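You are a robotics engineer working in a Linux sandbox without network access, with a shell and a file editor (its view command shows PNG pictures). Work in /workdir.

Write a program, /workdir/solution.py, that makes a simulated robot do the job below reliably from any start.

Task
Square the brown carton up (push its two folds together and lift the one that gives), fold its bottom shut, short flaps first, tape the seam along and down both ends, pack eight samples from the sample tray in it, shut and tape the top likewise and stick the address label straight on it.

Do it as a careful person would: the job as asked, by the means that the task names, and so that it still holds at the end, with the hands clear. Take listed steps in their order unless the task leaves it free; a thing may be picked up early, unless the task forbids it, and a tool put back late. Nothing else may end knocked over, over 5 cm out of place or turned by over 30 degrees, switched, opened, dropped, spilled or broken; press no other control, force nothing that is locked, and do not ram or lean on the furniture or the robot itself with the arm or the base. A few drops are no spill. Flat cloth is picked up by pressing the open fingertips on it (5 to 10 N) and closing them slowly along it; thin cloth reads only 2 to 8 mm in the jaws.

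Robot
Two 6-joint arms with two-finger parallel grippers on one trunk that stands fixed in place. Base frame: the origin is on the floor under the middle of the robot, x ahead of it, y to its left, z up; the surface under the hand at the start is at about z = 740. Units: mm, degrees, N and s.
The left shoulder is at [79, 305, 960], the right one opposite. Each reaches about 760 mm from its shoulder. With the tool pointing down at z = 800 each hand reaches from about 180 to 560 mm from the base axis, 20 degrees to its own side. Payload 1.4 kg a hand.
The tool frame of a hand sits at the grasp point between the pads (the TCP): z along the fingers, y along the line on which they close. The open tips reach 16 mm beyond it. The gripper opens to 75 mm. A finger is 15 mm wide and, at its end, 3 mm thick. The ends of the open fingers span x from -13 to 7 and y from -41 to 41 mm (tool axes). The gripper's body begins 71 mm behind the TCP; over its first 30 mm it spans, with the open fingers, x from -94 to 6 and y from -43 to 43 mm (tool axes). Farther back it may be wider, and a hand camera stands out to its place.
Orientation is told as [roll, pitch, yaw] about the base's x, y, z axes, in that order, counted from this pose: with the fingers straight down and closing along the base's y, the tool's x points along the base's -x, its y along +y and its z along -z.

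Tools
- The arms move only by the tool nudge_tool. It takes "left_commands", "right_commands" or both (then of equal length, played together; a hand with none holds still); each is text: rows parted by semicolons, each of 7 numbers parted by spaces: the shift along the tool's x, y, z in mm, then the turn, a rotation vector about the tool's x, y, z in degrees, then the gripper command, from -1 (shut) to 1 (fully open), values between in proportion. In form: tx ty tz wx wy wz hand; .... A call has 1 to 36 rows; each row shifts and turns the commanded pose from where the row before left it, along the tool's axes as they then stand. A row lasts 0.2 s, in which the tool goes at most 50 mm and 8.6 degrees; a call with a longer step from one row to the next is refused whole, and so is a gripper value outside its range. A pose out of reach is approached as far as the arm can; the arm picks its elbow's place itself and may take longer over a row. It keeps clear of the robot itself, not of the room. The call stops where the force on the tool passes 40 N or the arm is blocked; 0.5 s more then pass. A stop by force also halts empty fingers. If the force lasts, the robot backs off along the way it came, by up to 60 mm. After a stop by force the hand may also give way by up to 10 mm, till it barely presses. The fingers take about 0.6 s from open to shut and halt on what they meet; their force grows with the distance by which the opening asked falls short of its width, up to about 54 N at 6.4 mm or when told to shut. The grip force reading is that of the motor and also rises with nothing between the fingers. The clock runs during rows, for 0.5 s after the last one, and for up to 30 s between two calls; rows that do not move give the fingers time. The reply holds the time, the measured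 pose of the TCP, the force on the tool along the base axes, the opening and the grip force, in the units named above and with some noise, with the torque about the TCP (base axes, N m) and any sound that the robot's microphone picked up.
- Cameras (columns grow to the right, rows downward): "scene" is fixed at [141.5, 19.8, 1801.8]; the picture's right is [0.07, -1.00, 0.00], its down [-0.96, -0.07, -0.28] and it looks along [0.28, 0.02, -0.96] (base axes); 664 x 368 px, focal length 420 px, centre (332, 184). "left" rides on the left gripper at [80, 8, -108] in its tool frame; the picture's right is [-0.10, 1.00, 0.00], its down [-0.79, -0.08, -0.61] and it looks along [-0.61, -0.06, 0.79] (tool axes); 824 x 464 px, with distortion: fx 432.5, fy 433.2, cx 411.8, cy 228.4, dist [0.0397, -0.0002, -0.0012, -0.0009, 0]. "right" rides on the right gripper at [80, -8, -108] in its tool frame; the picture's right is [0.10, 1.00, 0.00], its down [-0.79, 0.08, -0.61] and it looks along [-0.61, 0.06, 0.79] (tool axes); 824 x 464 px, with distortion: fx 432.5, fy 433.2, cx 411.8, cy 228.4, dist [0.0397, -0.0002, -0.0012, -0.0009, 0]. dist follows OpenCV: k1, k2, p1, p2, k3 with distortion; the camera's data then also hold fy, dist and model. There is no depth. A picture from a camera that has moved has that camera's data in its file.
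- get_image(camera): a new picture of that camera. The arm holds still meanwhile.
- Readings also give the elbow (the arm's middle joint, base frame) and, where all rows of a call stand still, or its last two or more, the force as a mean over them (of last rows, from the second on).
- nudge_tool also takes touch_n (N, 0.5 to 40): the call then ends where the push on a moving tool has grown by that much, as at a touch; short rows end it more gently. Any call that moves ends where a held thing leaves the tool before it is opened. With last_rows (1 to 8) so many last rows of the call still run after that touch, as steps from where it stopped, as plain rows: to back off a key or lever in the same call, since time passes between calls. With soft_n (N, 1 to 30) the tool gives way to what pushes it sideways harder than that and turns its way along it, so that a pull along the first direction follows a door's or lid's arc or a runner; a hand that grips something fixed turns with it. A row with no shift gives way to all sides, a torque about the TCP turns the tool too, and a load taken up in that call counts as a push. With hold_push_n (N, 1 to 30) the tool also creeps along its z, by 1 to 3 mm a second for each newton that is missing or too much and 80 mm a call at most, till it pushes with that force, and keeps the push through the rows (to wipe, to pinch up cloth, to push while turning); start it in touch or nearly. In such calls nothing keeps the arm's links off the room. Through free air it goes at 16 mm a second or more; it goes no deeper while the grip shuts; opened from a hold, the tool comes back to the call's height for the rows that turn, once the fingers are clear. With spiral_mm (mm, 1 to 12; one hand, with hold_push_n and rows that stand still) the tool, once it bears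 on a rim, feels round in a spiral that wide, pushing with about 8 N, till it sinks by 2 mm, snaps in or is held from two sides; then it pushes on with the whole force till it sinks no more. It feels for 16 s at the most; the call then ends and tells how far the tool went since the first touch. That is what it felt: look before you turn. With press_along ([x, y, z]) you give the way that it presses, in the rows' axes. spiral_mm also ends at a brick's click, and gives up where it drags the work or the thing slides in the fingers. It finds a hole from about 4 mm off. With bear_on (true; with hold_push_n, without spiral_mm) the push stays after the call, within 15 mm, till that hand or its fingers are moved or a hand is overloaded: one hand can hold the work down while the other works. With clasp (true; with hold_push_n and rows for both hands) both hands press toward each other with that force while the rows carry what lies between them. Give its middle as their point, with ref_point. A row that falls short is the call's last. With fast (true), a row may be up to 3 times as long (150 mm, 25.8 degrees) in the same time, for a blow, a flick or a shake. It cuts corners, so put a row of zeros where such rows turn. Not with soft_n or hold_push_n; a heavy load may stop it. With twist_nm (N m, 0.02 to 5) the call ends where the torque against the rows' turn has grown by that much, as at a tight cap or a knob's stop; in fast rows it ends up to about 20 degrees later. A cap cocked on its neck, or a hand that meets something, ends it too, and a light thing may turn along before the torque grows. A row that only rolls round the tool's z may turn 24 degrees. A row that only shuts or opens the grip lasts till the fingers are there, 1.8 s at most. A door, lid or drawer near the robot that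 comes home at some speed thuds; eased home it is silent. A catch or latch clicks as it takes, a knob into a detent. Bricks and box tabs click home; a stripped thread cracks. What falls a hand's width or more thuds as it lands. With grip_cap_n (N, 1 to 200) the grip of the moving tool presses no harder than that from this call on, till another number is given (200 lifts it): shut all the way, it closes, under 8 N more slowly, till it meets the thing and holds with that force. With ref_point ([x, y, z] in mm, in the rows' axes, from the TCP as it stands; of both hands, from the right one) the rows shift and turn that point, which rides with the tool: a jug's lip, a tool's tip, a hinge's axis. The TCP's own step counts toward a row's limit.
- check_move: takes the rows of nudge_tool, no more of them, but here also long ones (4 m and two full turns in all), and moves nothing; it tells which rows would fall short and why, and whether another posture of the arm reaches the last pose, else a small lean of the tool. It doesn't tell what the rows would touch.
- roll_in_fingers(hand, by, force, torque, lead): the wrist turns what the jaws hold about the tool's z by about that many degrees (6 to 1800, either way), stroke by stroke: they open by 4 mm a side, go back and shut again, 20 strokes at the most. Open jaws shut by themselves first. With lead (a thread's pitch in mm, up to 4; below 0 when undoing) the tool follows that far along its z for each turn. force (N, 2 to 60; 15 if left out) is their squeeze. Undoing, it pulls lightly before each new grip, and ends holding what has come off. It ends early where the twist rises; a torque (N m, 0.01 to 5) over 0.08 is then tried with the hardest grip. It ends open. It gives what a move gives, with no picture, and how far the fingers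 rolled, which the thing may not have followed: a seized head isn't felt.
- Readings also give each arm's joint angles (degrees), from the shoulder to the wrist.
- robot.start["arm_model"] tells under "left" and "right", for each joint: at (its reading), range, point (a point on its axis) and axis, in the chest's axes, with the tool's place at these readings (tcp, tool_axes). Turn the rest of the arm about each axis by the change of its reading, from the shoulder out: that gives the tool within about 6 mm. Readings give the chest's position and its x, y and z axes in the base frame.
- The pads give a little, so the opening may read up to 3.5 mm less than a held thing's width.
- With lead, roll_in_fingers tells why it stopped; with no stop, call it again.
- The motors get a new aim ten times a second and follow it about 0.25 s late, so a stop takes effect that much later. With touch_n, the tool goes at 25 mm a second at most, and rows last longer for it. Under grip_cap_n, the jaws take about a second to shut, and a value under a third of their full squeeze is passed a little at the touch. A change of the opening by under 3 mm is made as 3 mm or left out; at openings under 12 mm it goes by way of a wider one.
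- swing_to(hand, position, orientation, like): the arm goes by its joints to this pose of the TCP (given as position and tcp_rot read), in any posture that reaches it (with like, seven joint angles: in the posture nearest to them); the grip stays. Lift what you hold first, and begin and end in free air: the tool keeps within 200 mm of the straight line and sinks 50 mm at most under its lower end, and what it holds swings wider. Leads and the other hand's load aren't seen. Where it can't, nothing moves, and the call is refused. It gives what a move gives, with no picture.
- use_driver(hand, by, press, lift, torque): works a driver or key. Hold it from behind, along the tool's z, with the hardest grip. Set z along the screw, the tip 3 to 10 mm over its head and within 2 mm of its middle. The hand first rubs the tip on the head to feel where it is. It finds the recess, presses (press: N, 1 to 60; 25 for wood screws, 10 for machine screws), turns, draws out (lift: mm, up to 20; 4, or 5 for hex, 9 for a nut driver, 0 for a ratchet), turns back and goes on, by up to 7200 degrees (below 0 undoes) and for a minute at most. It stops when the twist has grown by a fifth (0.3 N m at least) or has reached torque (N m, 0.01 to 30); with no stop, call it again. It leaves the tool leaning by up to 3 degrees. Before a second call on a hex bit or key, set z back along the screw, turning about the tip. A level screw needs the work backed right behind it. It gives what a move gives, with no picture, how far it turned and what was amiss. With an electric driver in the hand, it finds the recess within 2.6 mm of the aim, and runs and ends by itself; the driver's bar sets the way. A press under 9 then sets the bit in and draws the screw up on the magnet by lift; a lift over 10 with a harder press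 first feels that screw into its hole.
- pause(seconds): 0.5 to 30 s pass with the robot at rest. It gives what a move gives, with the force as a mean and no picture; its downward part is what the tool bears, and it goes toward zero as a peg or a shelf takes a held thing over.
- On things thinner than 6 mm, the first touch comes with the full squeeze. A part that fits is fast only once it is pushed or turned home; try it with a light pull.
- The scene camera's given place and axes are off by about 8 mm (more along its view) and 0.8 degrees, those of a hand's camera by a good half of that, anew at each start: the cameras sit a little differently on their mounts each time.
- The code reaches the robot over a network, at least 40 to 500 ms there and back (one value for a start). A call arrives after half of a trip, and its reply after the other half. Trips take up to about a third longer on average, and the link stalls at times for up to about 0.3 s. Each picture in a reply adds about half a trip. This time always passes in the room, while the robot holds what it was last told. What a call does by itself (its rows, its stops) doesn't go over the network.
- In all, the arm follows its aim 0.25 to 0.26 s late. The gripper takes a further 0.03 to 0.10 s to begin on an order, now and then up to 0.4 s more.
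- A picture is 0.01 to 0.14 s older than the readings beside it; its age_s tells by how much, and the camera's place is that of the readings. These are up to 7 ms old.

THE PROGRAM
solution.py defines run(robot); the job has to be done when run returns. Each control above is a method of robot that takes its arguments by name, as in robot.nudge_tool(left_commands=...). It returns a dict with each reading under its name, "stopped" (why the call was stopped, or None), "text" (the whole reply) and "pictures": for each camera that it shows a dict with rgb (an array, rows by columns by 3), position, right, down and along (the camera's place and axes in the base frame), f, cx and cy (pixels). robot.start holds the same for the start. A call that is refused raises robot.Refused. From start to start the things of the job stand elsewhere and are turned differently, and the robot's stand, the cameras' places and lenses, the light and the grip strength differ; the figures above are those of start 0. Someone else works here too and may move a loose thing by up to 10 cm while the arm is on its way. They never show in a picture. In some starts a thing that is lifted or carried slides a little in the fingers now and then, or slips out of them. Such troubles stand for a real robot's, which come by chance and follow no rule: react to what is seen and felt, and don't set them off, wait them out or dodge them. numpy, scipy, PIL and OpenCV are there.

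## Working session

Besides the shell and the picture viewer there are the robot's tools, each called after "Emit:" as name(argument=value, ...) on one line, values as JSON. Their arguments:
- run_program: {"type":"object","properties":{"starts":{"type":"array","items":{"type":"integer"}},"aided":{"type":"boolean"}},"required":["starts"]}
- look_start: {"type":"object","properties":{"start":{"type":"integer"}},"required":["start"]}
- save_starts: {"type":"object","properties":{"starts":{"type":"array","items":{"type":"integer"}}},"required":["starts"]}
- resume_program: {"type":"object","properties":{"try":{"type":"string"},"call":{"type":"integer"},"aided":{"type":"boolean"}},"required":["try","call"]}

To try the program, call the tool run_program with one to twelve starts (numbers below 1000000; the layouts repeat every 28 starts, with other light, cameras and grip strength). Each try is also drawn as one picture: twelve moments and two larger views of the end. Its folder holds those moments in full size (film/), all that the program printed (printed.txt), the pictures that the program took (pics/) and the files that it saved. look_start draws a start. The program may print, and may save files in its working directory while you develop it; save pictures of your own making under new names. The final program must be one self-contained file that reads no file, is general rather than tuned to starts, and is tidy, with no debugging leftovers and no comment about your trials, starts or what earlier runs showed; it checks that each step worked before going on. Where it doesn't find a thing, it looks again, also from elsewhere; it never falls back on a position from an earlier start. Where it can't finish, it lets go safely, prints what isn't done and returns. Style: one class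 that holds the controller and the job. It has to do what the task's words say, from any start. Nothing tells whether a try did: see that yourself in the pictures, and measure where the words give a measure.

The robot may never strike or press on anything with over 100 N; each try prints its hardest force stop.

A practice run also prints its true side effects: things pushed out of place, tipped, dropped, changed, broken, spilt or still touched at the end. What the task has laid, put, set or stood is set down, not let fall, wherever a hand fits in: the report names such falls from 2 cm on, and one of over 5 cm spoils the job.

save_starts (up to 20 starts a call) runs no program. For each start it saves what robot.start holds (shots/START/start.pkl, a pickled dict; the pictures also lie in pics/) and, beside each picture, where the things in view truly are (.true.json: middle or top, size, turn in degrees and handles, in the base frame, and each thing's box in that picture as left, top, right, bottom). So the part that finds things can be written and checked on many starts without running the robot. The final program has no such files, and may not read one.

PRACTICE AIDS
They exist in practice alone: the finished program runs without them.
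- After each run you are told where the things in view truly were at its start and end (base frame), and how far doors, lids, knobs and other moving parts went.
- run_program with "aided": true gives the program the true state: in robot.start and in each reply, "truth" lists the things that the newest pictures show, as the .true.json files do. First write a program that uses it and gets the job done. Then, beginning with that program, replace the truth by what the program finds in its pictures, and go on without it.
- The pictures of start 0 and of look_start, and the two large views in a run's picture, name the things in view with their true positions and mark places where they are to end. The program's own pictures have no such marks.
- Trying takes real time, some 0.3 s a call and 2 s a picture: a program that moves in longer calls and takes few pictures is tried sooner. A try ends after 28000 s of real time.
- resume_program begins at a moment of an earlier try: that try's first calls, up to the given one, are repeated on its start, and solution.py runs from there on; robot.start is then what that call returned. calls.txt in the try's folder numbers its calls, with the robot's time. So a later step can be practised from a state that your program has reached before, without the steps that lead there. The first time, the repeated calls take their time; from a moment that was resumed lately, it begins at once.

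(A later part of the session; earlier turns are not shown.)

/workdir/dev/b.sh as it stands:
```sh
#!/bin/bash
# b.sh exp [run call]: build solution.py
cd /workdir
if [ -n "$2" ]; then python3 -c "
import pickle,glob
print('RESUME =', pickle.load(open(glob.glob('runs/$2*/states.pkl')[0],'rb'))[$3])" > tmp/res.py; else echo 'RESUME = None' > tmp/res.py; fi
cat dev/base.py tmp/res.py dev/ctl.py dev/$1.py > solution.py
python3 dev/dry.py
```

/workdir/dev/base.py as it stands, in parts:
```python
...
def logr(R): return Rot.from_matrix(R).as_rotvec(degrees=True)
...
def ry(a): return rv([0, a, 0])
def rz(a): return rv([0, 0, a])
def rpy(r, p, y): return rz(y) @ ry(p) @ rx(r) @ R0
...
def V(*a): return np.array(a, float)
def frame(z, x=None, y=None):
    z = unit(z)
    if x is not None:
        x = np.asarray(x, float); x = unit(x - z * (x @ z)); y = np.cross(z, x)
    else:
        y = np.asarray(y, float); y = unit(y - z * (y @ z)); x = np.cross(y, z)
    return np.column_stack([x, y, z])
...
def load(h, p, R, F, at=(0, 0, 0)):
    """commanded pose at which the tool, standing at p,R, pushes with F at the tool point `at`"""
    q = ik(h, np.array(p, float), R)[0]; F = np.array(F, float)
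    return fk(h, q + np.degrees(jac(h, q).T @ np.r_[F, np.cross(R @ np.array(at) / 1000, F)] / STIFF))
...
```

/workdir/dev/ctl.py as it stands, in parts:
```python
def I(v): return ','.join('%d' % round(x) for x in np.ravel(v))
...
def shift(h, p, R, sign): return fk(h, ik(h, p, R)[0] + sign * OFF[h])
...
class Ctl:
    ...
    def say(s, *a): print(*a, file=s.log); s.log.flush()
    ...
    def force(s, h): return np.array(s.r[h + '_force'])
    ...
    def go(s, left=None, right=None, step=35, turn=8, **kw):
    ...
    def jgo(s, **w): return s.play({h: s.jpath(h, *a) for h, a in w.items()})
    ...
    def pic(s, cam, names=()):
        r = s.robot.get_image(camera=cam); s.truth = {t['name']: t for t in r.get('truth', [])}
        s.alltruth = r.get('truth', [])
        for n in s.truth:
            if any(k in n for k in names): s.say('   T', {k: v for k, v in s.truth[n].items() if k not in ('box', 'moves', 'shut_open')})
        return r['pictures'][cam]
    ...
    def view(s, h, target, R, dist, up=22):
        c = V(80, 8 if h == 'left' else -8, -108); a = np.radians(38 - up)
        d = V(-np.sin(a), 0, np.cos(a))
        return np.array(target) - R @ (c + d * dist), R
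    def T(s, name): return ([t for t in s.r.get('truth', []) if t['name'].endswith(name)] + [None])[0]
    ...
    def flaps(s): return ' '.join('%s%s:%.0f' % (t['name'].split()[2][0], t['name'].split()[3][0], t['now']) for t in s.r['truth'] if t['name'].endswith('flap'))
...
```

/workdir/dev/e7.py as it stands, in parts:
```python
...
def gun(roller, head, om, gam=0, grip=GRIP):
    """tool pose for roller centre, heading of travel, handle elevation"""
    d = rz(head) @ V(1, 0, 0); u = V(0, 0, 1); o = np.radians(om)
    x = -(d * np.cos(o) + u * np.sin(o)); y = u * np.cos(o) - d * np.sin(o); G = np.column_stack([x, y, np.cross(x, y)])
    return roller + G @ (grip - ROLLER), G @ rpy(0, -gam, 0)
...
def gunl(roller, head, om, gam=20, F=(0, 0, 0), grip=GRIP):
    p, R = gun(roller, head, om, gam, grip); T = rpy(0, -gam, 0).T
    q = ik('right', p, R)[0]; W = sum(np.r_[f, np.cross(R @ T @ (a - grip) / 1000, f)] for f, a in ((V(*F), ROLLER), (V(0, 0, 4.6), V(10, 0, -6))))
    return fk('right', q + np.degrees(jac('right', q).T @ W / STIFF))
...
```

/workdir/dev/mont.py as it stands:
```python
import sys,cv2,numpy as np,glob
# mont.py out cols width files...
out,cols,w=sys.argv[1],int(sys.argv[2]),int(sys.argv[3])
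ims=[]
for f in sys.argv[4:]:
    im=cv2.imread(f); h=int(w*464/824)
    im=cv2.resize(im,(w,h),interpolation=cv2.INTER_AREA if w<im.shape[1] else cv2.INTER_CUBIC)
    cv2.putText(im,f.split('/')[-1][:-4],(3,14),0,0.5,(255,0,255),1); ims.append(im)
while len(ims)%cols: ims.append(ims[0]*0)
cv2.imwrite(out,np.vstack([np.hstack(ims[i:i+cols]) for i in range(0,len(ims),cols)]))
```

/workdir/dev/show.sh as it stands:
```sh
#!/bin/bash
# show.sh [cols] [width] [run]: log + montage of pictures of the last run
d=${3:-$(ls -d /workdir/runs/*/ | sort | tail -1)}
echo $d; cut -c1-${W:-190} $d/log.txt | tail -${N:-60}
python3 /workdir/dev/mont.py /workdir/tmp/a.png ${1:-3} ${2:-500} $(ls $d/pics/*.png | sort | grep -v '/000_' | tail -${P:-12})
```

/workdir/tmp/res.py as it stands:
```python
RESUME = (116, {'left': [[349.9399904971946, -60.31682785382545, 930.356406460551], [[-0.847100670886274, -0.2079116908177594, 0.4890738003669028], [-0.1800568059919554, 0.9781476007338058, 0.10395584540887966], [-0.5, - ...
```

```bash
cd /workdir; W=230 P=4 N=40 dev/show.sh 2 700
```

```text
/workdir/runs/038_start25/
#117 rb:93 bb:89 fb:90 422,-45,921 -168.0 F -5,-1,19 2,2,-3 om 68 roller 128,0,-45  []
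#118 rb:93 bb:89 fb:90 422,-45,921 -168.0 F -5,1,18 10,0,-1 om 68 roller 128,-1,-47  []
#119 rb:93 bb:89 fb:90 422,-45,921 -168.0 F -5,1,19 2,0,-6 om 69 roller 123,-2,-22  ['heard: rip']
#120 rb:93 bb:89 fb:90 422,-45,921 -168.0 F -6,1,18 8,-1,-3 om 68 roller 117,1,4  ['heard: rip, rip']
#121 rb:93 bb:89 fb:90 422,-45,921 -168.0 F -5,0,17 8,-1,4 om 64 roller 113,1,10  []
#124 rb:93 bb:90 fb:90 422,-45,921 -168.0 F -5,0,19 1,2,5 om 61 roller 107,1,11  []
#125 rb:93 bb:90 fb:90 422,-45,921 -168.0 F -5,0,18 2,-1,8 om 61 roller 77,0,11  ['heard: rip']
#128 r 401,-54,1153 64,61,-17 e 5,1,14 5,-8,2 F 2,1,8 w22 right SHORT row 5 (row 5: the arm would meet the other arm; short by 5.0 mm and 0.0 degree heard: rip
#128 rb:93 bb:90 fb:90 422,-45,921 -168.0 F -5,0,18 3,0,7 om 63 roller 54,1,11  ['heard: rip']
```

View /workdir/tmp/a.png

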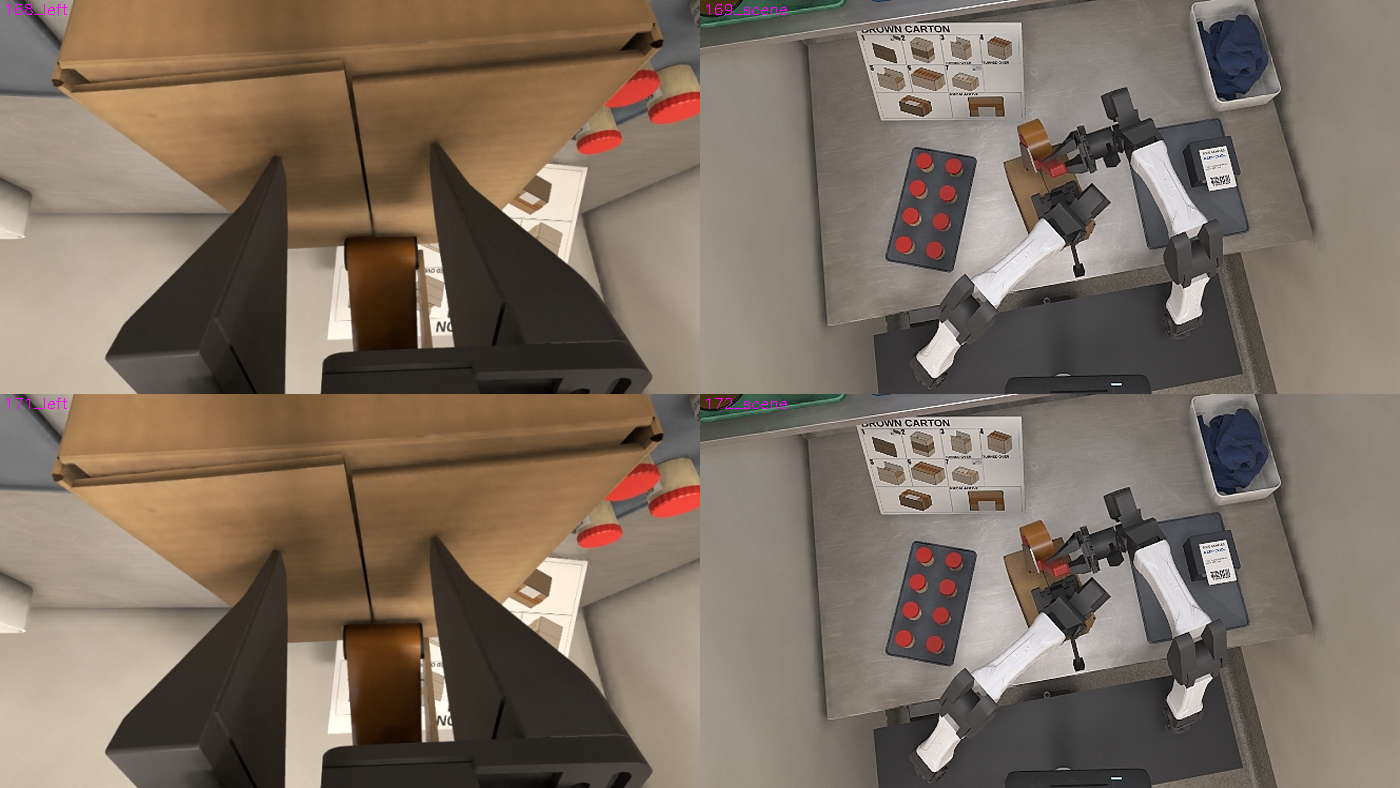

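```bash
cd /workdir; cp dev/e7.py dev/e13.py
cat > dev/g.py <<'EOF'
C = V(422, -45, 927); M = rz(12)
def gst(c):
    t = c.T('inside'); g = c.T('gun')
    if not g: return c.say('#%d' % c.robot.n, 'no gun')
    a, b = M.T @ (g['centre'] - C), M.T @ (g['handles'][0] - C); om = np.arctan2(b[2] - a[2], a[0] - b[0]) + np.radians(10.4)
    c.say('#%d' % c.robot.n, c.flaps(), t and I(t['top']), t and t['yaw'], 'F', I(M.T @ c.force('left')), I(M.T @ c.force('right')), 'om %.0f' % np.degrees(om), 'roller', I(a + 140 * V(np.cos(om), 0, -np.sin(om)) - 50 * V(np.sin(om), 0, np.cos(om)) - V(0, 0, 3.5)), *[l for l in c.r['text'].split('\n') if not l.startswith(('left', 'right', 'chest', 'time', 'stops so far'))])
def G(s, z, om, F=(0, 0, 0)): return gunl(C + M @ V(s + 4, -5, z + 3.5 - 10), 192, om, 15, M @ V(*F))
EOF
(cat dev/h.py dev/g.py; cat <<'EOF'
def run(robot):
    c = Ctl(robot); c.quiet = True
    p, R = c.cmd['left']
    c.go(left=[(p + V(0, 0, 25),), (p + V(-30, 20, 60),)], step=8); c.pic('scene'); c.go(left=(p + V(-40, 170, 60),)); gst(c)
    def B(s, y, z, g=1, k=55): R = M @ ry(-5) @ frame(V(0, -np.cos(np.radians(k)), -np.sin(np.radians(k))), x=V(0, 1, -1)); return C + M @ V(s, y, z) - R @ V(0, 0, 16), R, g
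    c.jgo(left=B(0, 130, 10)); c.pic('left')
    for w in ((20, 12, 58, (-3, 0, -10)), (-40, 12, 52, (-3, 0, -10)), (-95, 12, 48, (-3, 0, -10))):
        c.go(right=G(*w), step=8); c.pic('left'); c.pic('scene'); gst(c)
    c.go(left=[B(0, 130, 30), B(0, 45, 25), B(0, 45, -4)], step=8); gst(c); c.pic('left')
EOF
) > dev/e7.py; dev/b.sh e7 038 127
```

```text
dry ok
```

Emit:
resume_program(try="038_start25", call=127, aided=true)

```text
start 25: the program ran to its end; ended at 318 s after 16 calls; force stops 0; side effects: fs gun is still touched; fs carton front bottom is still touched; picture: runs/039_start25/film.png
truly, at the start (base frame, mm): brown carton middle [400.0, -1.0, 742.0], turned -90.0 degrees; sample middle [501.0, 221.0, 768.0], turned 72.0 degrees; brown carton inside top [350.0, -1.0, 818.0], turned -90.0 degrees; sample middle [457.0, 327.0, 768.0], turned 68.0 degrees; sample middle [383.0, 354.0, 768.0], turned 82.0 degrees; sample middle [575.0, 195.0, 768.0], turned 58.0 degrees; sample middle [355.0, 275.0, 768.0], turned 75.0 degrees; sample middle [428.0, 248.0, 768.0], turned 61.0 degrees; sample middle [530.0, 300.0, 768.0], turned 79.0 degrees; sample middle [603.0, 274.0, 768.0], turned 65.0 degrees; address label middle [435.0, -514.0, 820.0], turned -90.0 degrees; brown carton front bottom flap middle [306.0, -1.0, 742.0], turned to 0.0 degrees (shut 90.0, open 0.0); brown carton left bottom flap middle [310.0, 34.0, 748.0], turned to 0.0 degrees (shut 90.0, open 0.0); brown carton back bottom flap middle [306.0, -151.0, 751.0], turned to 0.0 degrees (shut 90.0, open 0.0); brown carton left wall middle [400.0, 34.0, 748.0], turned to 2.0 degrees (shut 90.0, open 0.0); sample tray middle [479.0, 274.0, 746.0], turned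 70.0 degrees
truly, at the end (base frame, mm): brown carton middle [408.0, 21.0, 871.0], turned -168.0 degrees; sample middle [501.0, 221.0, 768.0], turned 72.0 degrees; brown carton inside top [424.0, -54.0, 921.0], turned -168.0 degrees; sample middle [457.0, 327.0, 768.0], turned 68.0 degrees; sample middle [383.0, 354.0, 768.0], turned 82.0 degrees; sample middle [575.0, 195.0, 768.0], turned 58.0 degrees; sample middle [355.0, 275.0, 768.0], turned 75.0 degrees; sample middle [428.0, 248.0, 768.0], turned 61.0 degrees; sample middle [530.0, 300.0, 768.0], turned 79.0 degrees; sample middle [603.0, 274.0, 768.0], turned 65.0 degrees; address label middle [435.0, -514.0, 820.0], turned -90.0 degrees; brown carton front bottom flap middle [416.0, -17.0, 927.0], turned to 90.3 degrees (shut 90.0, open 0.0); brown carton left bottom flap middle [492.0, -38.0, 921.0], turned to 92.3 degrees (shut 90.0, open 0.0); brown carton back bottom flap middle [425.0, -93.0, 926.0], turned to 90.4 degrees (shut 90.0, open 0.0); brown carton right bottom flap middle [349.0, -72.0, 921.0], turned to 93.0 degrees (shut 90.0, open 0.0); red tape gun middle [270.0, -83.0, 1079.0], turned 11.0 degrees
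truly, parts that move: brown carton front bottom flap turns from 90 (shut) to 0 (open) degrees: 0 at the start, 0 to 90.4 on the way, 90.3 at the end; brown carton left bottom flap turns from 90 (shut) to 0 (open) degrees: 0 at the start, 0 to 92.4 on the way, 92.3 at the end; brown carton back bottom flap turns from 90 (shut) to 0 (open) degrees: 0 at the start, 0 to 90.4 on the way, 90.4 at the end; brown carton left wall turns from 90 (shut) to 0 (open) degrees: 2 at the start, 2 to 2 on the way, 2 at the end; brown carton right bottom flap turns from 90 (shut) to 0 (open) degrees: 93 at the start, 93 to 93 on the way, 93 at the end; brown carton right wall turns from 90 (shut) to 0 (open) degrees: 87.4 at the start, 87.4 to 87.4 on the way, 87.4 at the end
```

```bash
cd /workdir; sed -i 's#pics/\*.png#pics/*${C}.png#' dev/show.sh; C=left W=230 P=4 N=40 dev/show.sh 2 700
```

```text
/workdir/runs/039_start25/
#130 fb:90 rb:93 bb:90 422,-45,921 -168.0 F 0,-2,1 1,-1,7 om 61 roller 77,0,11
#135 fb:90 lb:92 rb:93 bb:90 422,-45,921 -168.0 F -1,0,1 3,-1,8 om 59 roller 16,1,12 heard: rip, rip
#138 fb:90 lb:92 rb:93 bb:90 422,-45,921 -168.0 F 0,0,1 2,1,8 om 52 roller -43,2,11 heard: rip, rip
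#141 fb:90 lb:92 rb:93 bb:90 422,-45,921 -168.0 F -1,1,1 1,0,7 om 48 roller -99,0,11 heard: rip, rip
#142 fb:90 lb:92 bb:90 rb:93 424,-54,921 -168.0 F 0,4,15 0,-2,8 om 48 roller -101,-6,11
```

View /workdir/tmp/a.png

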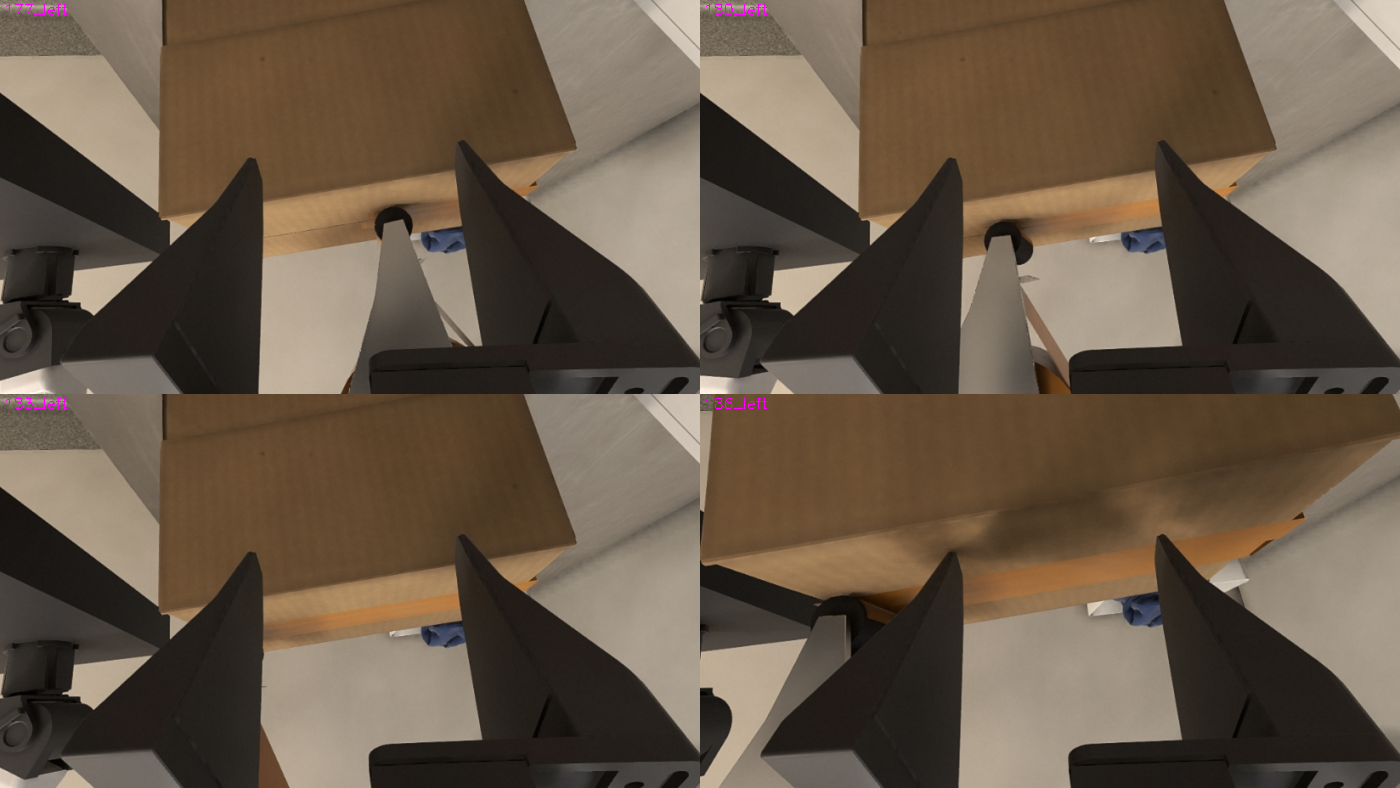

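```bash
cd /workdir; cp dev/e7.py dev/e14.py
(cat dev/h.py dev/g.py; cat <<'EOF'
def run(robot):
    c = Ctl(robot); c.quiet = True
    def B(s, y, z, F=0, g=-1, k=60): R = M @ ry(-5) @ frame(V(0, -np.cos(np.radians(k)), -np.sin(np.radians(k))), x=V(0, 1, -1)); return load('left', C + M @ V(s, y, z) - R @ V(0, 0, 16), R, (0, 0, -F), (0, 0, 16)) + (g,)
    c.go(left=[B(-20, 130, 30), B(-20, 40, 25), B(-20, 40, 4), B(-20, 40, 2, 14)], step=8); c.pic('scene'); gst(c)
    for w in ((-113, 11, 46, (-2, 0, -8)), (-122, 7, 44, (2, 0, -6)), (-125, -5, 42, (5, 0, -2)), (-125, -30, 42, (6, 0, -2)), (-125, -55, 42, (6, 0, -2))):
        c.go(right=G(*w), step=5); gst(c)
    c.pic('left'); c.pic('scene')
    for om in (50, 58, 66, 74):
        c.go(right=G(-125, -55, om, (6, 0, -1)), step=5, turn=2); c.pic('left'); c.pic('scene'); gst(c)
EOF
) > dev/e7.py; dev/b.sh e7 039 141
```

```text
dry ok
```

Emit:
resume_program(try="039_start25", call=141, aided=true)

```text
start 25: the program ran to its end; ended at 338 s after 21 calls; force stops 0; side effects: fs gun is still touched; fs carton front bottom is still touched; picture: runs/040_start25/film.png
truly, at the start (base frame, mm): brown carton middle [400.0, -1.0, 742.0], turned -90.0 degrees; sample middle [501.0, 221.0, 768.0], turned 72.0 degrees; brown carton inside top [350.0, -1.0, 818.0], turned -90.0 degrees; sample middle [457.0, 327.0, 768.0], turned 68.0 degrees; sample middle [383.0, 354.0, 768.0], turned 82.0 degrees; sample middle [575.0, 195.0, 768.0], turned 58.0 degrees; sample middle [355.0, 275.0, 768.0], turned 75.0 degrees; sample middle [428.0, 248.0, 768.0], turned 61.0 degrees; sample middle [530.0, 300.0, 768.0], turned 79.0 degrees; sample middle [603.0, 274.0, 768.0], turned 65.0 degrees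; address label middle [435.0, -514.0, 820.0], turned -90.0 degrees; brown carton front bottom flap middle [306.0, -1.0, 742.0], turned to 0.0 degrees (shut 90.0, open 0.0); brown carton left bottom flap middle [310.0, 34.0, 748.0], turned to 0.0 degrees (shut 90.0, open 0.0); brown carton back bottom flap middle [306.0, -151.0, 751.0], turned to 0.0 degrees (shut 90.0, open 0.0); brown carton left wall middle [400.0, 34.0, 748.0], turned to 2.0 degrees (shut 90.0, open 0.0); sample tray middle [479.0, 274.0, 746.0], turned 70.0 degrees
truly, at the end (base frame, mm): brown carton middle [404.0, 40.0, 871.0], turned -168.0 degrees; sample middle [501.0, 221.0, 768.0], turned 72.0 degrees; brown carton inside top [420.0, -35.0, 921.0], turned -168.0 degrees; sample middle [457.0, 327.0, 768.0], turned 68.0 degrees; sample middle [383.0, 354.0, 768.0], turned 82.0 degrees; sample middle [575.0, 195.0, 768.0], turned 58.0 degrees; sample middle [355.0, 275.0, 768.0], turned 75.0 degrees; sample middle [428.0, 248.0, 768.0], turned 61.0 degrees; sample middle [530.0, 300.0, 768.0], turned 79.0 degrees; sample middle [603.0, 274.0, 768.0], turned 65.0 degrees; address label middle [435.0, -514.0, 820.0], turned -90.0 degrees; brown carton front bottom flap middle [412.0, 3.0, 926.0], turned to 90.4 degrees (shut 90.0, open 0.0); brown carton right bottom flap middle [345.0, -53.0, 921.0], turned to 93.0 degrees (shut 90.0, open 0.0); brown carton back bottom flap middle [421.0, -74.0, 927.0], turned to 90.4 degrees (shut 90.0, open 0.0); brown carton left bottom flap middle [489.0, -19.0, 921.0], turned to 92.3 degrees (shut 90.0, open 0.0); red tape gun middle [309.0, -77.0, 1091.0], turned 8.0 degrees
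truly, parts that move: brown carton front bottom flap turns from 90 (shut) to 0 (open) degrees: 0 at the start, 0 to 90.4 on the way, 90.4 at the end; brown carton left bottom flap turns from 90 (shut) to 0 (open) degrees: 0 at the start, 0 to 92.4 on the way, 92.3 at the end; brown carton back bottom flap turns from 90 (shut) to 0 (open) degrees: 0 at the start, 0 to 90.4 on the way, 90.4 at the end; brown carton left wall turns from 90 (shut) to 0 (open) degrees: 2 at the start, 2 to 2 on the way, 2 at the end; brown carton right bottom flap turns from 90 (shut) to 0 (open) degrees: 93 at the start, 93 to 93 on the way, 93 at the end; brown carton right wall turns from 90 (shut) to 0 (open) degrees: 87.4 at the start, 87.4 to 87.4 on the way, 87.4 at the end
```

```bash
cd /workdir; C=left W=230 P=4 N=40 dev/show.sh 2 700
```

```text
/workdir/runs/040_start25/
#143 fb:90 rb:93 bb:90 lb:92 422,-47,921 -168.0 F -1,2,22 -1,-1,7 om 48 roller -100,-8,11
#144 fb:90 rb:93 bb:90 lb:92 423,-48,921 -168.0 F 0,2,20 1,0,4 om 45 roller -111,-7,11
#145 fb:90 rb:93 bb:90 lb:92 423,-50,921 -168.0 F -1,2,19 -1,-1,2 om 41 roller -112,-8,10
#146 fb:90 rb:93 bb:90 lb:92 423,-50,921 -168.0 F -1,3,21 1,0,-1 om 34 roller -95,-11,11
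#147 fb:90 rb:93 bb:90 lb:92 423,-50,921 -168.0 F -1,2,21 0,1,1 om 27 roller -76,-11,11
#148 fb:90 rb:93 bb:90 lb:92 423,-50,921 -168.0 F -1,2,20 -1,-1,4 om 21 roller -63,-11,11
#153 fb:90 rb:93 bb:90 lb:92 423,-50,921 -168.0 F -1,3,20 -3,-3,2 om 27 roller -51,-10,13
#156 fb:90 rb:93 bb:90 lb:92 423,-49,921 -168.0 F 4,5,20 -9,-5,2 om 35 roller -54,-10,12
#159 fb:90 rb:93 bb:90 lb:92 422,-47,921 -168.0 F 6,3,22 -17,-3,8 om 47 roller -73,-10,12
#162 fb:90 rb:93 bb:90 lb:92 420,-35,921 -168.0 F 8,4,26 -26,-2,16 om 59 roller -88,-9,15
```

View /workdir/tmp/a.png

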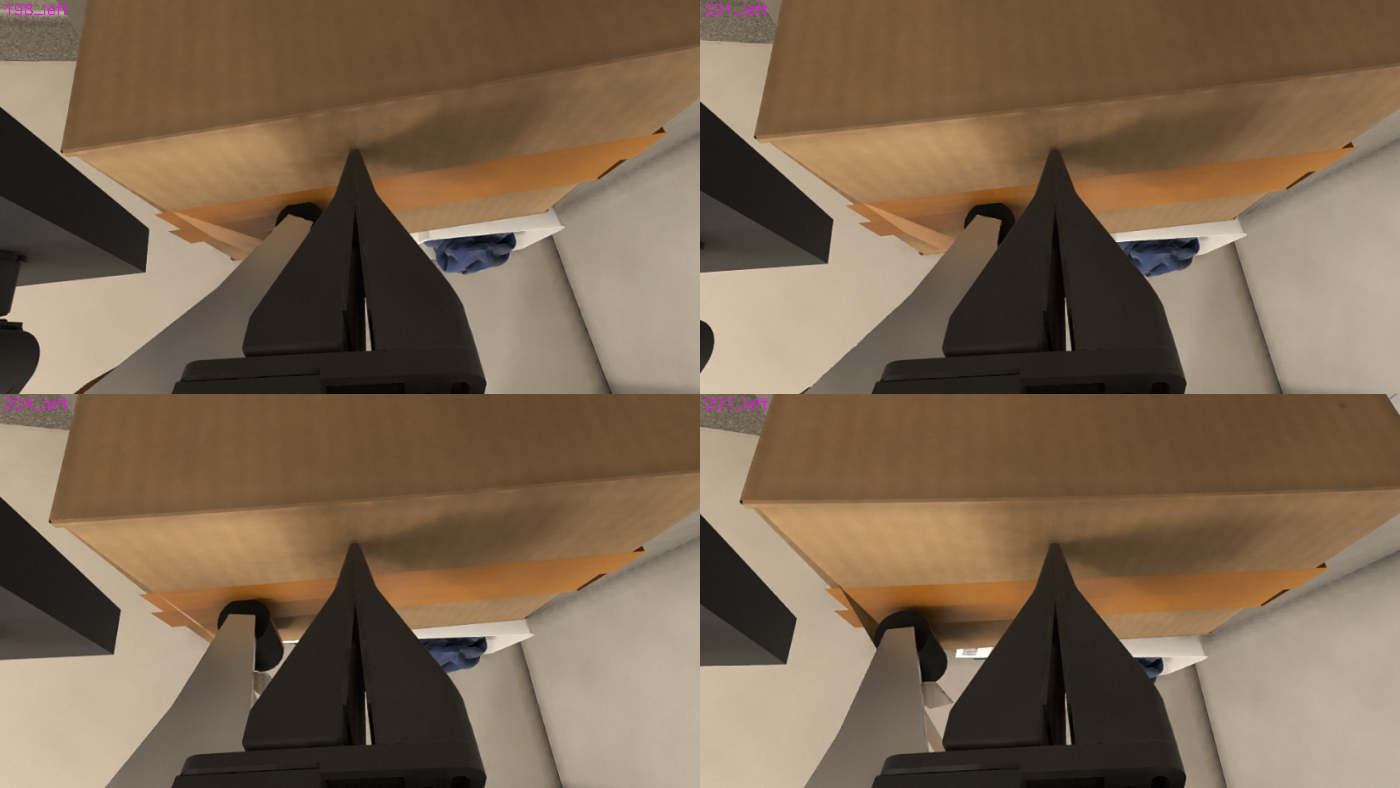

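```bash
cd /workdir
python3 - <<'EOF'
s=open('dev/e7.py').read()
a=s.index("for w in ((-113"); b=s.index("\n",a)
s=s[:a]+"for w in ((-120, 12, 46, (-3, 0, -6)), (-138, 10, 44, (-3, 0, 0)), (-136, -12, 42, (-2, 0, -2)), (-125, -16, 42, (4, 0, -2)), (-125, -35, 42, (6, 0, -3)), (-125, -55, 42, (6, 0, -3))):"+s[b:]
s=s.replace("B(-20, 40, 2, 14)","B(-20, 40, 5, 14)").replace("B(-20,","B(-50,")
open('dev/e7.py','w').write(s)
EOF
dev/b.sh e7 039 141
```

```text
dry ok
```

Emit:
resume_program(try="039_start25", call=141, aided=true)

```text
start 25: the program ran to its end; ended at 342 s after 22 calls; force stops 0; side effects: fs gun is still touched; fs carton front bottom is still touched; picture: runs/041_start25/film.png
truly, at the start (base frame, mm): brown carton middle [400.0, -1.0, 742.0], turned -90.0 degrees; sample middle [501.0, 221.0, 768.0], turned 72.0 degrees; brown carton inside top [350.0, -1.0, 818.0], turned -90.0 degrees; sample middle [457.0, 327.0, 768.0], turned 68.0 degrees; sample middle [383.0, 354.0, 768.0], turned 82.0 degrees; sample middle [575.0, 195.0, 768.0], turned 58.0 degrees; sample middle [355.0, 275.0, 768.0], turned 75.0 degrees; sample middle [428.0, 248.0, 768.0], turned 61.0 degrees; sample middle [530.0, 300.0, 768.0], turned 79.0 degrees; sample middle [603.0, 274.0, 768.0], turned 65.0 degrees; address label middle [435.0, -514.0, 820.0], turned -90.0 degrees; brown carton front bottom flap middle [306.0, -1.0, 742.0], turned to 0.0 degrees (shut 90.0, open 0.0); brown carton left bottom flap middle [310.0, 34.0, 748.0], turned to 0.0 degrees (shut 90.0, open 0.0); brown carton back bottom flap middle [306.0, -151.0, 751.0], turned to 0.0 degrees (shut 90.0, open 0.0); brown carton left wall middle [400.0, 34.0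, 748.0], turned to 2.0 degrees (shut 90.0, open 0.0); sample tray middle [479.0, 274.0, 746.0], turned 70.0 degrees
truly, at the end (base frame, mm): brown carton middle [423.0, 39.0, 871.0], turned -165.0 degrees; sample middle [501.0, 221.0, 768.0], turned 72.0 degrees; brown carton inside top [443.0, -35.0, 921.0], turned -165.0 degrees; sample middle [457.0, 327.0, 768.0], turned 68.0 degrees; sample middle [383.0, 354.0, 768.0], turned 82.0 degrees; sample middle [575.0, 195.0, 768.0], turned 58.0 degrees; sample middle [355.0, 275.0, 768.0], turned 75.0 degrees; sample middle [428.0, 248.0, 768.0], turned 61.0 degrees; sample middle [530.0, 300.0, 768.0], turned 79.0 degrees; sample middle [603.0, 274.0, 768.0], turned 65.0 degrees; address label middle [435.0, -514.0, 820.0], turned -90.0 degrees; brown carton front bottom flap middle [433.0, 2.0, 927.0], turned to 90.4 degrees (shut 90.0, open 0.0); brown carton right bottom flap middle [369.0, -57.0, 921.0], turned to 92.9 degrees (shut 90.0, open 0.0); brown carton back bottom flap middle [447.0, -74.0, 927.0], turned to 90.4 degrees (shut 90.0, open 0.0); red tape gun middle [306.0, -84.0, 1026.0], turned -17.0 degrees; brown carton right wall middle [332.0, -66.0, 871.0], turned to 87.4 degrees (shut 90.0, open 0.0)
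truly, parts that move: brown carton front bottom flap turns from 90 (shut) to 0 (open) degrees: 0 at the start, 0 to 90.4 on the way, 90.4 at the end; brown carton left bottom flap turns from 90 (shut) to 0 (open) degrees: 0 at the start, 0 to 92.4 on the way, 92.3 at the end; brown carton back bottom flap turns from 90 (shut) to 0 (open) degrees: 0 at the start, 0 to 90.4 on the way, 90.4 at the end; brown carton left wall turns from 90 (shut) to 0 (open) degrees: 2 at the start, 2 to 2 on the way, 2 at the end; brown carton right bottom flap turns from 90 (shut) to 0 (open) degrees: 93 at the start, 92.9 to 93 on the way, 92.9 at the end; brown carton front top flap turns from 90 (shut) to 0 (open) degrees: 0.9 at the start, 0.9 to 0.9 on the way, 0.9 at the end; brown carton right wall turns from 90 (shut) to 0 (open) degrees: 87.4 at the start, 87.4 to 87.4 on the way, 87.4 at the end
```

```bash
cd /workdir; C=left W=230 P=4 N=40 dev/show.sh 2 700
```

```text
/workdir/runs/041_start25/
#143 fb:90 rb:93 bb:90 lb:92 422,-47,921 -168.0 F 0,0,19 0,-1,8 om 48 roller -101,-15,11
#144 fb:90 rb:93 bb:90 422,-47,921 -168.0 F -1,1,18 1,-1,-3 om 58 roller -166,-17,-26
#145 fb:90 rb:93 bb:90 422,-47,921 -168.0 F 0,2,19 -1,1,-5 om 49 roller -159,-14,-7
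#146 fb:90 rb:93 bb:90 422,-47,921 -168.0 F -1,1,18 1,-1,-3 om 48 roller -161,-15,-34
#147 fb:90 rb:93 bb:90 422,-47,921 -168.0 F -1,2,18 -4,1,-4 om 44 roller -130,-18,-31
#148 fb:90 rb:93 bb:90 422,-47,921 -168.0 F -1,2,18 -4,-1,-3 om 44 roller -130,-19,-51
#149 fb:90 rb:93 bb:90 422,-47,921 -168.0 F -1,2,19 -4,-1,-3 om 45 roller -132,-20,-73
#154 fb:90 rb:93 bb:90 429,-45,921 -166.0 F 0,2,16 -7,1,-6 om 50 roller -123,-16,-62 heard: snap
#157 fb:90 rb:93 bb:90 431,-44,921 -166.0 F 0,1,14 -6,0,-2 om 57 roller -124,-14,-53
#160 fb:90 rb:93 bb:90 437,-39,921 -165.0 F 8,4,15 -15,-2,-3 om 65 roller -123,-13,-49
#163 fb:90 rb:93 bb:90 443,-35,921 -165.0 F 8,3,14 -17,-3,-3 om 76 roller -136,-14,-52
```

View /workdir/tmp/a.png

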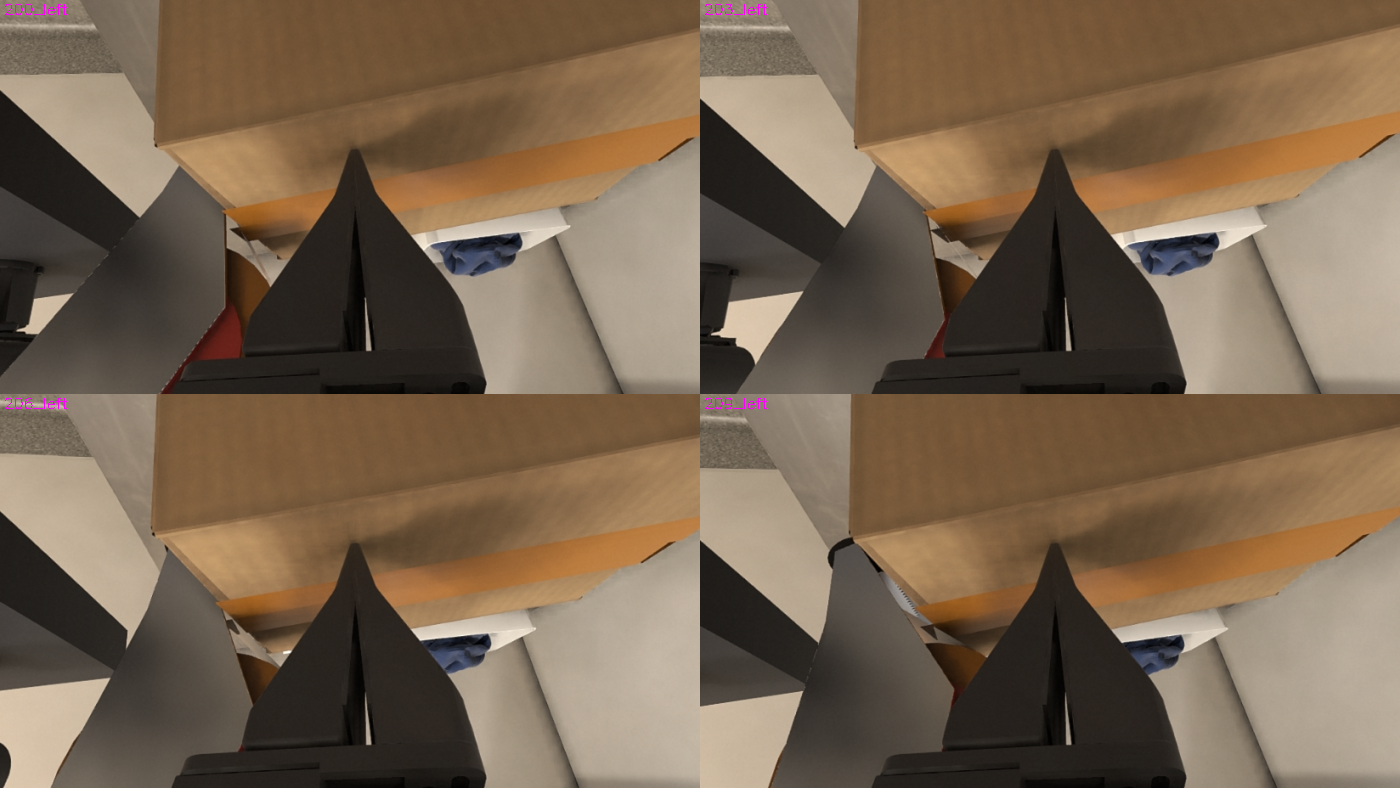

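```bash
cd /workdir; cp dev/e7.py dev/e15.py
cat > dev/gd.py <<'EOF'
import sys,glob
exec(open('/workdir/dev/base.py').read()); exec(open('/workdir/dev/ctl.py').read()); exec(open('/workdir/dev/h.py').read()); exec(open('/workdir/dev/g.py').read())
for run in sys.argv[1:]:
  for cmd,r in pickle.load(open(glob.glob(f'/workdir/runs/{run}*/data.pkl')[0],'rb')):
    g=[t for t in r.get('truth',[]) if 'gun' in t['name'] and 'handles' in t]
    if not g: continue
    g=g[0]; p,R=shift('right',np.array(r['right_position']),rpy(*r['right_tcp_rot']),1); a,b=np.array(g['centre']),np.array(g['handles'][0])
    print(run,r['time'],'cen',I(M.T@(a-C)),'hdl',I(M.T@(b-C)),'tcp',I(M.T@(p-C)),'| tool: hdl',I(R.T@(b-p)),'axis',I(R.T@(a-b)),'e',I(M.T@logr(R@cmd['right'][1].T)),'w',r['right_grip_width'],r['right_grip_force'])
EOF
python3 dev/gd.py 038 039 041
(cat dev/h.py dev/g.py; cat <<'EOF'
def run(robot):
    c = Ctl(robot); c.quiet = True
    c.go(right=G(-165, -45, 55), step=5); c.pic('left'); c.pic('scene'); gst(c)
    c.go(right=G(-165, 60, 55), left=(c.cmd['left'][0] + V(0, 0, 40),)); gst(c)
    c.jgo(right=gun(V(450, -300, 980), 175, 55, 15))
    for tgt, R, d in ((V(-113, 0, -30), rpy(0, -20, 0), 200), (V(0, 0, 0), rpy(0, 0, -50), 230), (V(113, 0, -30), rpy(0, 0, -125), 230)):
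        c.jgo(left=(*c.view('left', C + M @ tgt, R, d, 12), 1)); c.pic('left')
    c.pic('scene'); c.r = c.robot.pause(seconds=10); gst(c)
EOF
) > dev/e7.py; dev/b.sh e7 041 154
```

```text
038 282.3 cen 123,0,107 hdl 72,-3,187 tcp 72,-5,178 | tool: hdl 8,3,0 axis -90,18,24 e -3,-5,-1 w 21.8 54.4
038 283.4 cen 122,-1,105 hdl 72,-5,186 tcp 71,-5,178 | tool: hdl 8,3,-1 axis -90,20,25 e -4,-14,-1 w 21.9 55.0
038 285.6 cen 119,-2,130 hdl 70,-5,211 tcp 70,-5,203 | tool: hdl 7,2,-1 axis -90,20,24 e -6,-12,-1 w 21.9 55.2
038 287.4 cen 111,1,156 hdl 59,-4,236 tcp 60,-5,229 | tool: hdl 7,2,-1 axis -90,20,25 e -4,-11,-1 w 21.9 55.4
038 289.1 cen 96,1,161 hdl 40,-3,237 tcp 41,-5,229 | tool: hdl 8,3,0 axis -89,20,24 e -1,-12,1 w 21.9 54.8
038 291.5 cen 82,1,161 hdl 21,-3,235 tcp 24,-5,223 | tool: hdl 12,3,-1 axis -90,21,26 e 3,-9,3 w 21.9 54.9
038 293.6 cen 51,0,161 hdl -10,-3,234 tcp -7,-5,223 | tool: hdl 11,2,-1 axis -89,20,26 e 3,-10,2 w 21.9 54.6
038 295.9 cen 34,1,162 hdl -24,-3,237 tcp -22,-5,226 | tool: hdl 11,3,-1 axis -89,20,26 e 4,-9,2 w 21.9 54.7
039 297.1 cen 51,0,161 hdl -10,-3,234 tcp -7,-4,223 | tool: hdl 11,3,-1 axis -89,20,25 e 3,-10,2 w 21.9 54.4
039 299.1 cen 51,0,161 hdl -10,-3,234 tcp -7,-4,223 | tool: hdl 11,3,-1 axis -89,20,25 e 3,-10,2 w 21.9 55.0
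039 302.8 cen 51,0,161 hdl -10,-3,234 tcp -7,-4,223 | tool: hdl 11,3,-1 axis -89,20,25 e 3,-10,2 w 21.9 55.2
039 305.6 cen -14,1,161 hdl -77,-3,232 tcp -74,-4,222 | tool: hdl 11,3,-1 axis -89,21,26 e 3,-10,2 w 21.9 55.0
039 309.1 cen -90,2,156 hdl -161,-3,220 tcp -157,-3,211 | tool: hdl 10,2,-1 axis -90,21,26 e 2,-11,3 w 21.9 55.1
039 312.2 cen -155,0,152 hdl -231,-4,210 tcp -226,-3,203 | tool: hdl 8,1,-2 axis -89,21,26 e 2,-12,3 w 21.9 54.5
039 317.1 cen -157,-6,152 hdl -231,-5,210 tcp -226,-4,201 | tool: hdl 9,1,-3 axis -89,22,21 e 2,-12,3 w 21.9 55.2
041 318.7 cen -156,-15,152 hdl -231,-3,210 tcp -225,-4,201 | tool: hdl 10,2,-2 axis -92,21,11 e 1,-12,2 w 21.9 55.3
041 321.1 cen -197,-17,123 hdl -260,-3,193 tcp -257,-4,187 | tool: hdl 7,0,-1 axis -93,18,11 e -1,3,-1 w 21.8 54.4
041 323.2 cen -214,-14,135 hdl -288,-3,194 tcp -283,-4,190 | tool: hdl 6,-1,-1 axis -93,18,12 e -2,4,-2 w 21.8 54.5
041 325.3 cen -216,-15,107 hdl -290,-3,165 tcp -286,-4,160 | tool: hdl 6,0,-1 axis -93,17,11 e -1,5,-2 w 21.8 55.0
041 327.0 cen -196,-18,106 hdl -275,-3,158 tcp -269,-4,153 | tool: hdl 7,0,0 axis -93,17,12 e 0,10,-1 w 21.8 55.1
041 328.7 cen -195,-19,86 hdl -273,-3,138 tcp -268,-4,133 | tool: hdl 7,0,-1 axis -92,17,13 e 1,12,-1 w 21.8 54.5
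041 330.2 cen -194,-20,65 hdl -272,-4,119 tcp -267,-5,113 | tool: hdl 7,1,-1 axis -94,16,12 e 1,12,-1 w 21.8 54.5
041 332.9 cen -175,-16,81 hdl -248,-3,141 tcp -244,-4,135 | tool: hdl 7,0,0 axis -93,16,13 e 1,13,-1 w 21.8 54.7
041 335.6 cen -157,-14,95 hdl -221,-3,164 tcp -218,-5,157 | tool: hdl 8,1,0 axis -93,16,12 e 1,13,-1 w 21.8 54.5
041 338.4 cen -138,-13,102 hdl -193,-3,179 tcp -190,-5,170 | tool: hdl 10,1,0 axis -93,14,12 e 1,12,0 w 21.9 55.2
041 341.1 cen -122,-14,99 hdl -161,-2,185 tcp -158,-5,175 | tool: hdl 10,0,1 axis -94,14,10 e 0,15,-1 w 21.9 55.1
DRY FAIL RuntimeError('UNREACH right 4/13 [ 248.6 -147.2 1196.7] [ 66.7  49.3 -23.4] [ -5.3 -13.8 102.9  90.9  15.   51.7] -2.9') [202]
```

```bash
cd /workdir; sed -i 's/G(-165, 60, 55)/G(-165, 50, 45)/; s/gun(V(450, -300, 980), 175, 55, 15)/gun(V(400, -330, 970), 160, 35, 15)/' dev/e7.py; dev/b.sh e7 041 154
```

```text
DRY FAIL RuntimeError('UNREACH right 8/17 [ 208.6 -178.9 1120.8] [ 72.3  35.7 -28. ] [-20.5 -26.1 127.2  90.7  14.6  24.8] -2.7') [202]
```

```bash
cd /workdir; sed -i 's/gun(V(400, -330, 970), 160, 35, 15)/(V(300, -385, 1000), rpy(0, -15, 0))/' dev/e7.py; dev/b.sh e7 041 154
```

```text
DRY FAIL RuntimeError('UNREACH left 4/10 [322.5 -41.5 979.9] [  5.5  -8.4 -25.8] [53.2 45.9 39.3 89.9 98.7 27.4] -1.9') [204]
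```

```bash
cd /workdir; sed -i 's/rpy(0, 0, -50), 230/rpy(0, -25, -50), 260/; s/rpy(0, 0, -125), 230/ry(-15) @ rpy(0, -25, -128), 230/' dev/e7.py; dev/b.sh e7 041 154
```

```text
DRY FAIL RuntimeError('UNREACH left 10/14 [489.2  38.9 985.8] [  10.   -15.9 -115.1] [ 31.4  52.5  26.2  89.2  75.6 -80.7] -1.2') [204]
```

```bash
cd /workdir; sed -i 's/ry(-15) @ rpy(0, -25, -128), 230/ry(-25) @ rpy(0, -25, -128), 200/; s/V(113, 0, -30)/V(150, 0, -50)/' dev/e7.py; dev/b.sh e7 041 154
```

```text
dry ok
```

Emit:
resume_program(try="041_start25", call=154, aided=true)

```text
start 25: the program ran to its end; ended at 364 s after 13 calls; force stops 0; side effects: fs gun is still touched; fs carton front bottom is still touched; picture: runs/042_start25/film.png
truly, at the start (base frame, mm): brown carton middle [400.0, -1.0, 742.0], turned -90.0 degrees; sample middle [501.0, 221.0, 768.0], turned 72.0 degrees; brown carton inside top [350.0, -1.0, 818.0], turned -90.0 degrees; sample middle [457.0, 327.0, 768.0], turned 68.0 degrees; sample middle [383.0, 354.0, 768.0], turned 82.0 degrees; sample middle [575.0, 195.0, 768.0], turned 58.0 degrees; sample middle [355.0, 275.0, 768.0], turned 75.0 degrees; sample middle [428.0, 248.0, 768.0], turned 61.0 degrees; sample middle [530.0, 300.0, 768.0], turned 79.0 degrees; sample middle [603.0, 274.0, 768.0], turned 65.0 degrees; address label middle [435.0, -514.0, 820.0], turned -90.0 degrees; brown carton front bottom flap middle [306.0, -1.0, 742.0], turned to 0.0 degrees (shut 90.0, open 0.0); brown carton left bottom flap middle [310.0, 34.0, 748.0], turned to 0.0 degrees (shut 90.0, open 0.0); brown carton back bottom flap middle [306.0, -151.0, 751.0], turned to 0.0 degrees (shut 90.0, open 0.0); brown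 carton left wall middle [400.0, 34.0, 748.0], turned to 2.0 degrees (shut 90.0, open 0.0); sample tray middle [479.0, 274.0, 746.0], turned 70.0 degrees
truly, at the end (base frame, mm): brown carton middle [433.0, 41.0, 890.0], turned -166.0 degrees; sample middle [501.0, 221.0, 768.0], turned 72.0 degrees; brown carton inside top [462.0, -31.0, 938.0], turned -166.0 degrees; sample middle [457.0, 327.0, 768.0], turned 68.0 degrees; sample middle [383.0, 354.0, 768.0], turned 82.0 degrees; sample middle [575.0, 195.0, 768.0], turned 58.0 degrees; sample middle [355.0, 275.0, 768.0], turned 75.0 degrees; sample middle [428.0, 248.0, 768.0], turned 61.0 degrees; sample middle [530.0, 300.0, 768.0], turned 79.0 degrees; sample middle [603.0, 274.0, 768.0], turned 65.0 degrees; address label middle [435.0, -514.0, 820.0], turned -90.0 degrees; brown carton left bottom flap middle [529.0, -13.0, 925.0], turned to 92.3 degrees (shut 90.0, open 0.0); brown carton left wall middle [555.0, -7.0, 868.0], turned to 87.4 degrees (shut 90.0, open 0.0); red tape gun middle [380.0, -367.0, 1007.0], turned 0.0 degrees; brown carton front bottom flap middle [454.0, 7.0, 944.0], turned to 90.4 degrees (shut 90.0, open 0.0); brown carton back bottom flap middle [466.0, -70.0, 945.0], turned to 90.3 degrees (shut 90.0, open 0.0)
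truly, parts that move: brown carton front bottom flap turns from 90 (shut) to 0 (open) degrees: 0 at the start, 0 to 90.4 on the way, 90.4 at the end; brown carton left bottom flap turns from 90 (shut) to 0 (open) degrees: 0 at the start, 0 to 92.4 on the way, 92.3 at the end; brown carton back bottom flap turns from 90 (shut) to 0 (open) degrees: 0 at the start, 0 to 90.4 on the way, 90.3 at the end; brown carton left wall turns from 90 (shut) to 0 (open) degrees: 2 at the start, 2 to 87.4 on the way, 87.4 at the end; brown carton right bottom flap turns from 90 (shut) to 0 (open) degrees: 93 at the start, 92.9 to 93 on the way, 92.9 at the end; brown carton front top flap turns from 90 (shut) to 0 (open) degrees: 0.9 at the start, 0.9 to 0.9 on the way, 0.9 at the end; brown carton right wall turns from 90 (shut) to 0 (open) degrees: 87.4 at the start, 87.4 to 87.4 on the way, 87.4 at the end
```

```bash
cd /workdir; C=left W=230 P=4 N=40 dev/show.sh 2 700
```

```text
/workdir/runs/042_start25/
#157 fb:90 rb:93 bb:90 429,-45,921 -166.0 F 0,1,15 0,0,-6 om 56 roller -165,-16,-51
#158 fb:90 rb:93 bb:90 423,-38,921 -166.0 F -1,0,-1 -1,1,-6 om 46 roller -169,-15,41
#167 lb:92 fb:90 bb:90 462,-31,938 -166.0 F -1,2,9 0,0,-5 om 6 roller 26,-306,13
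```

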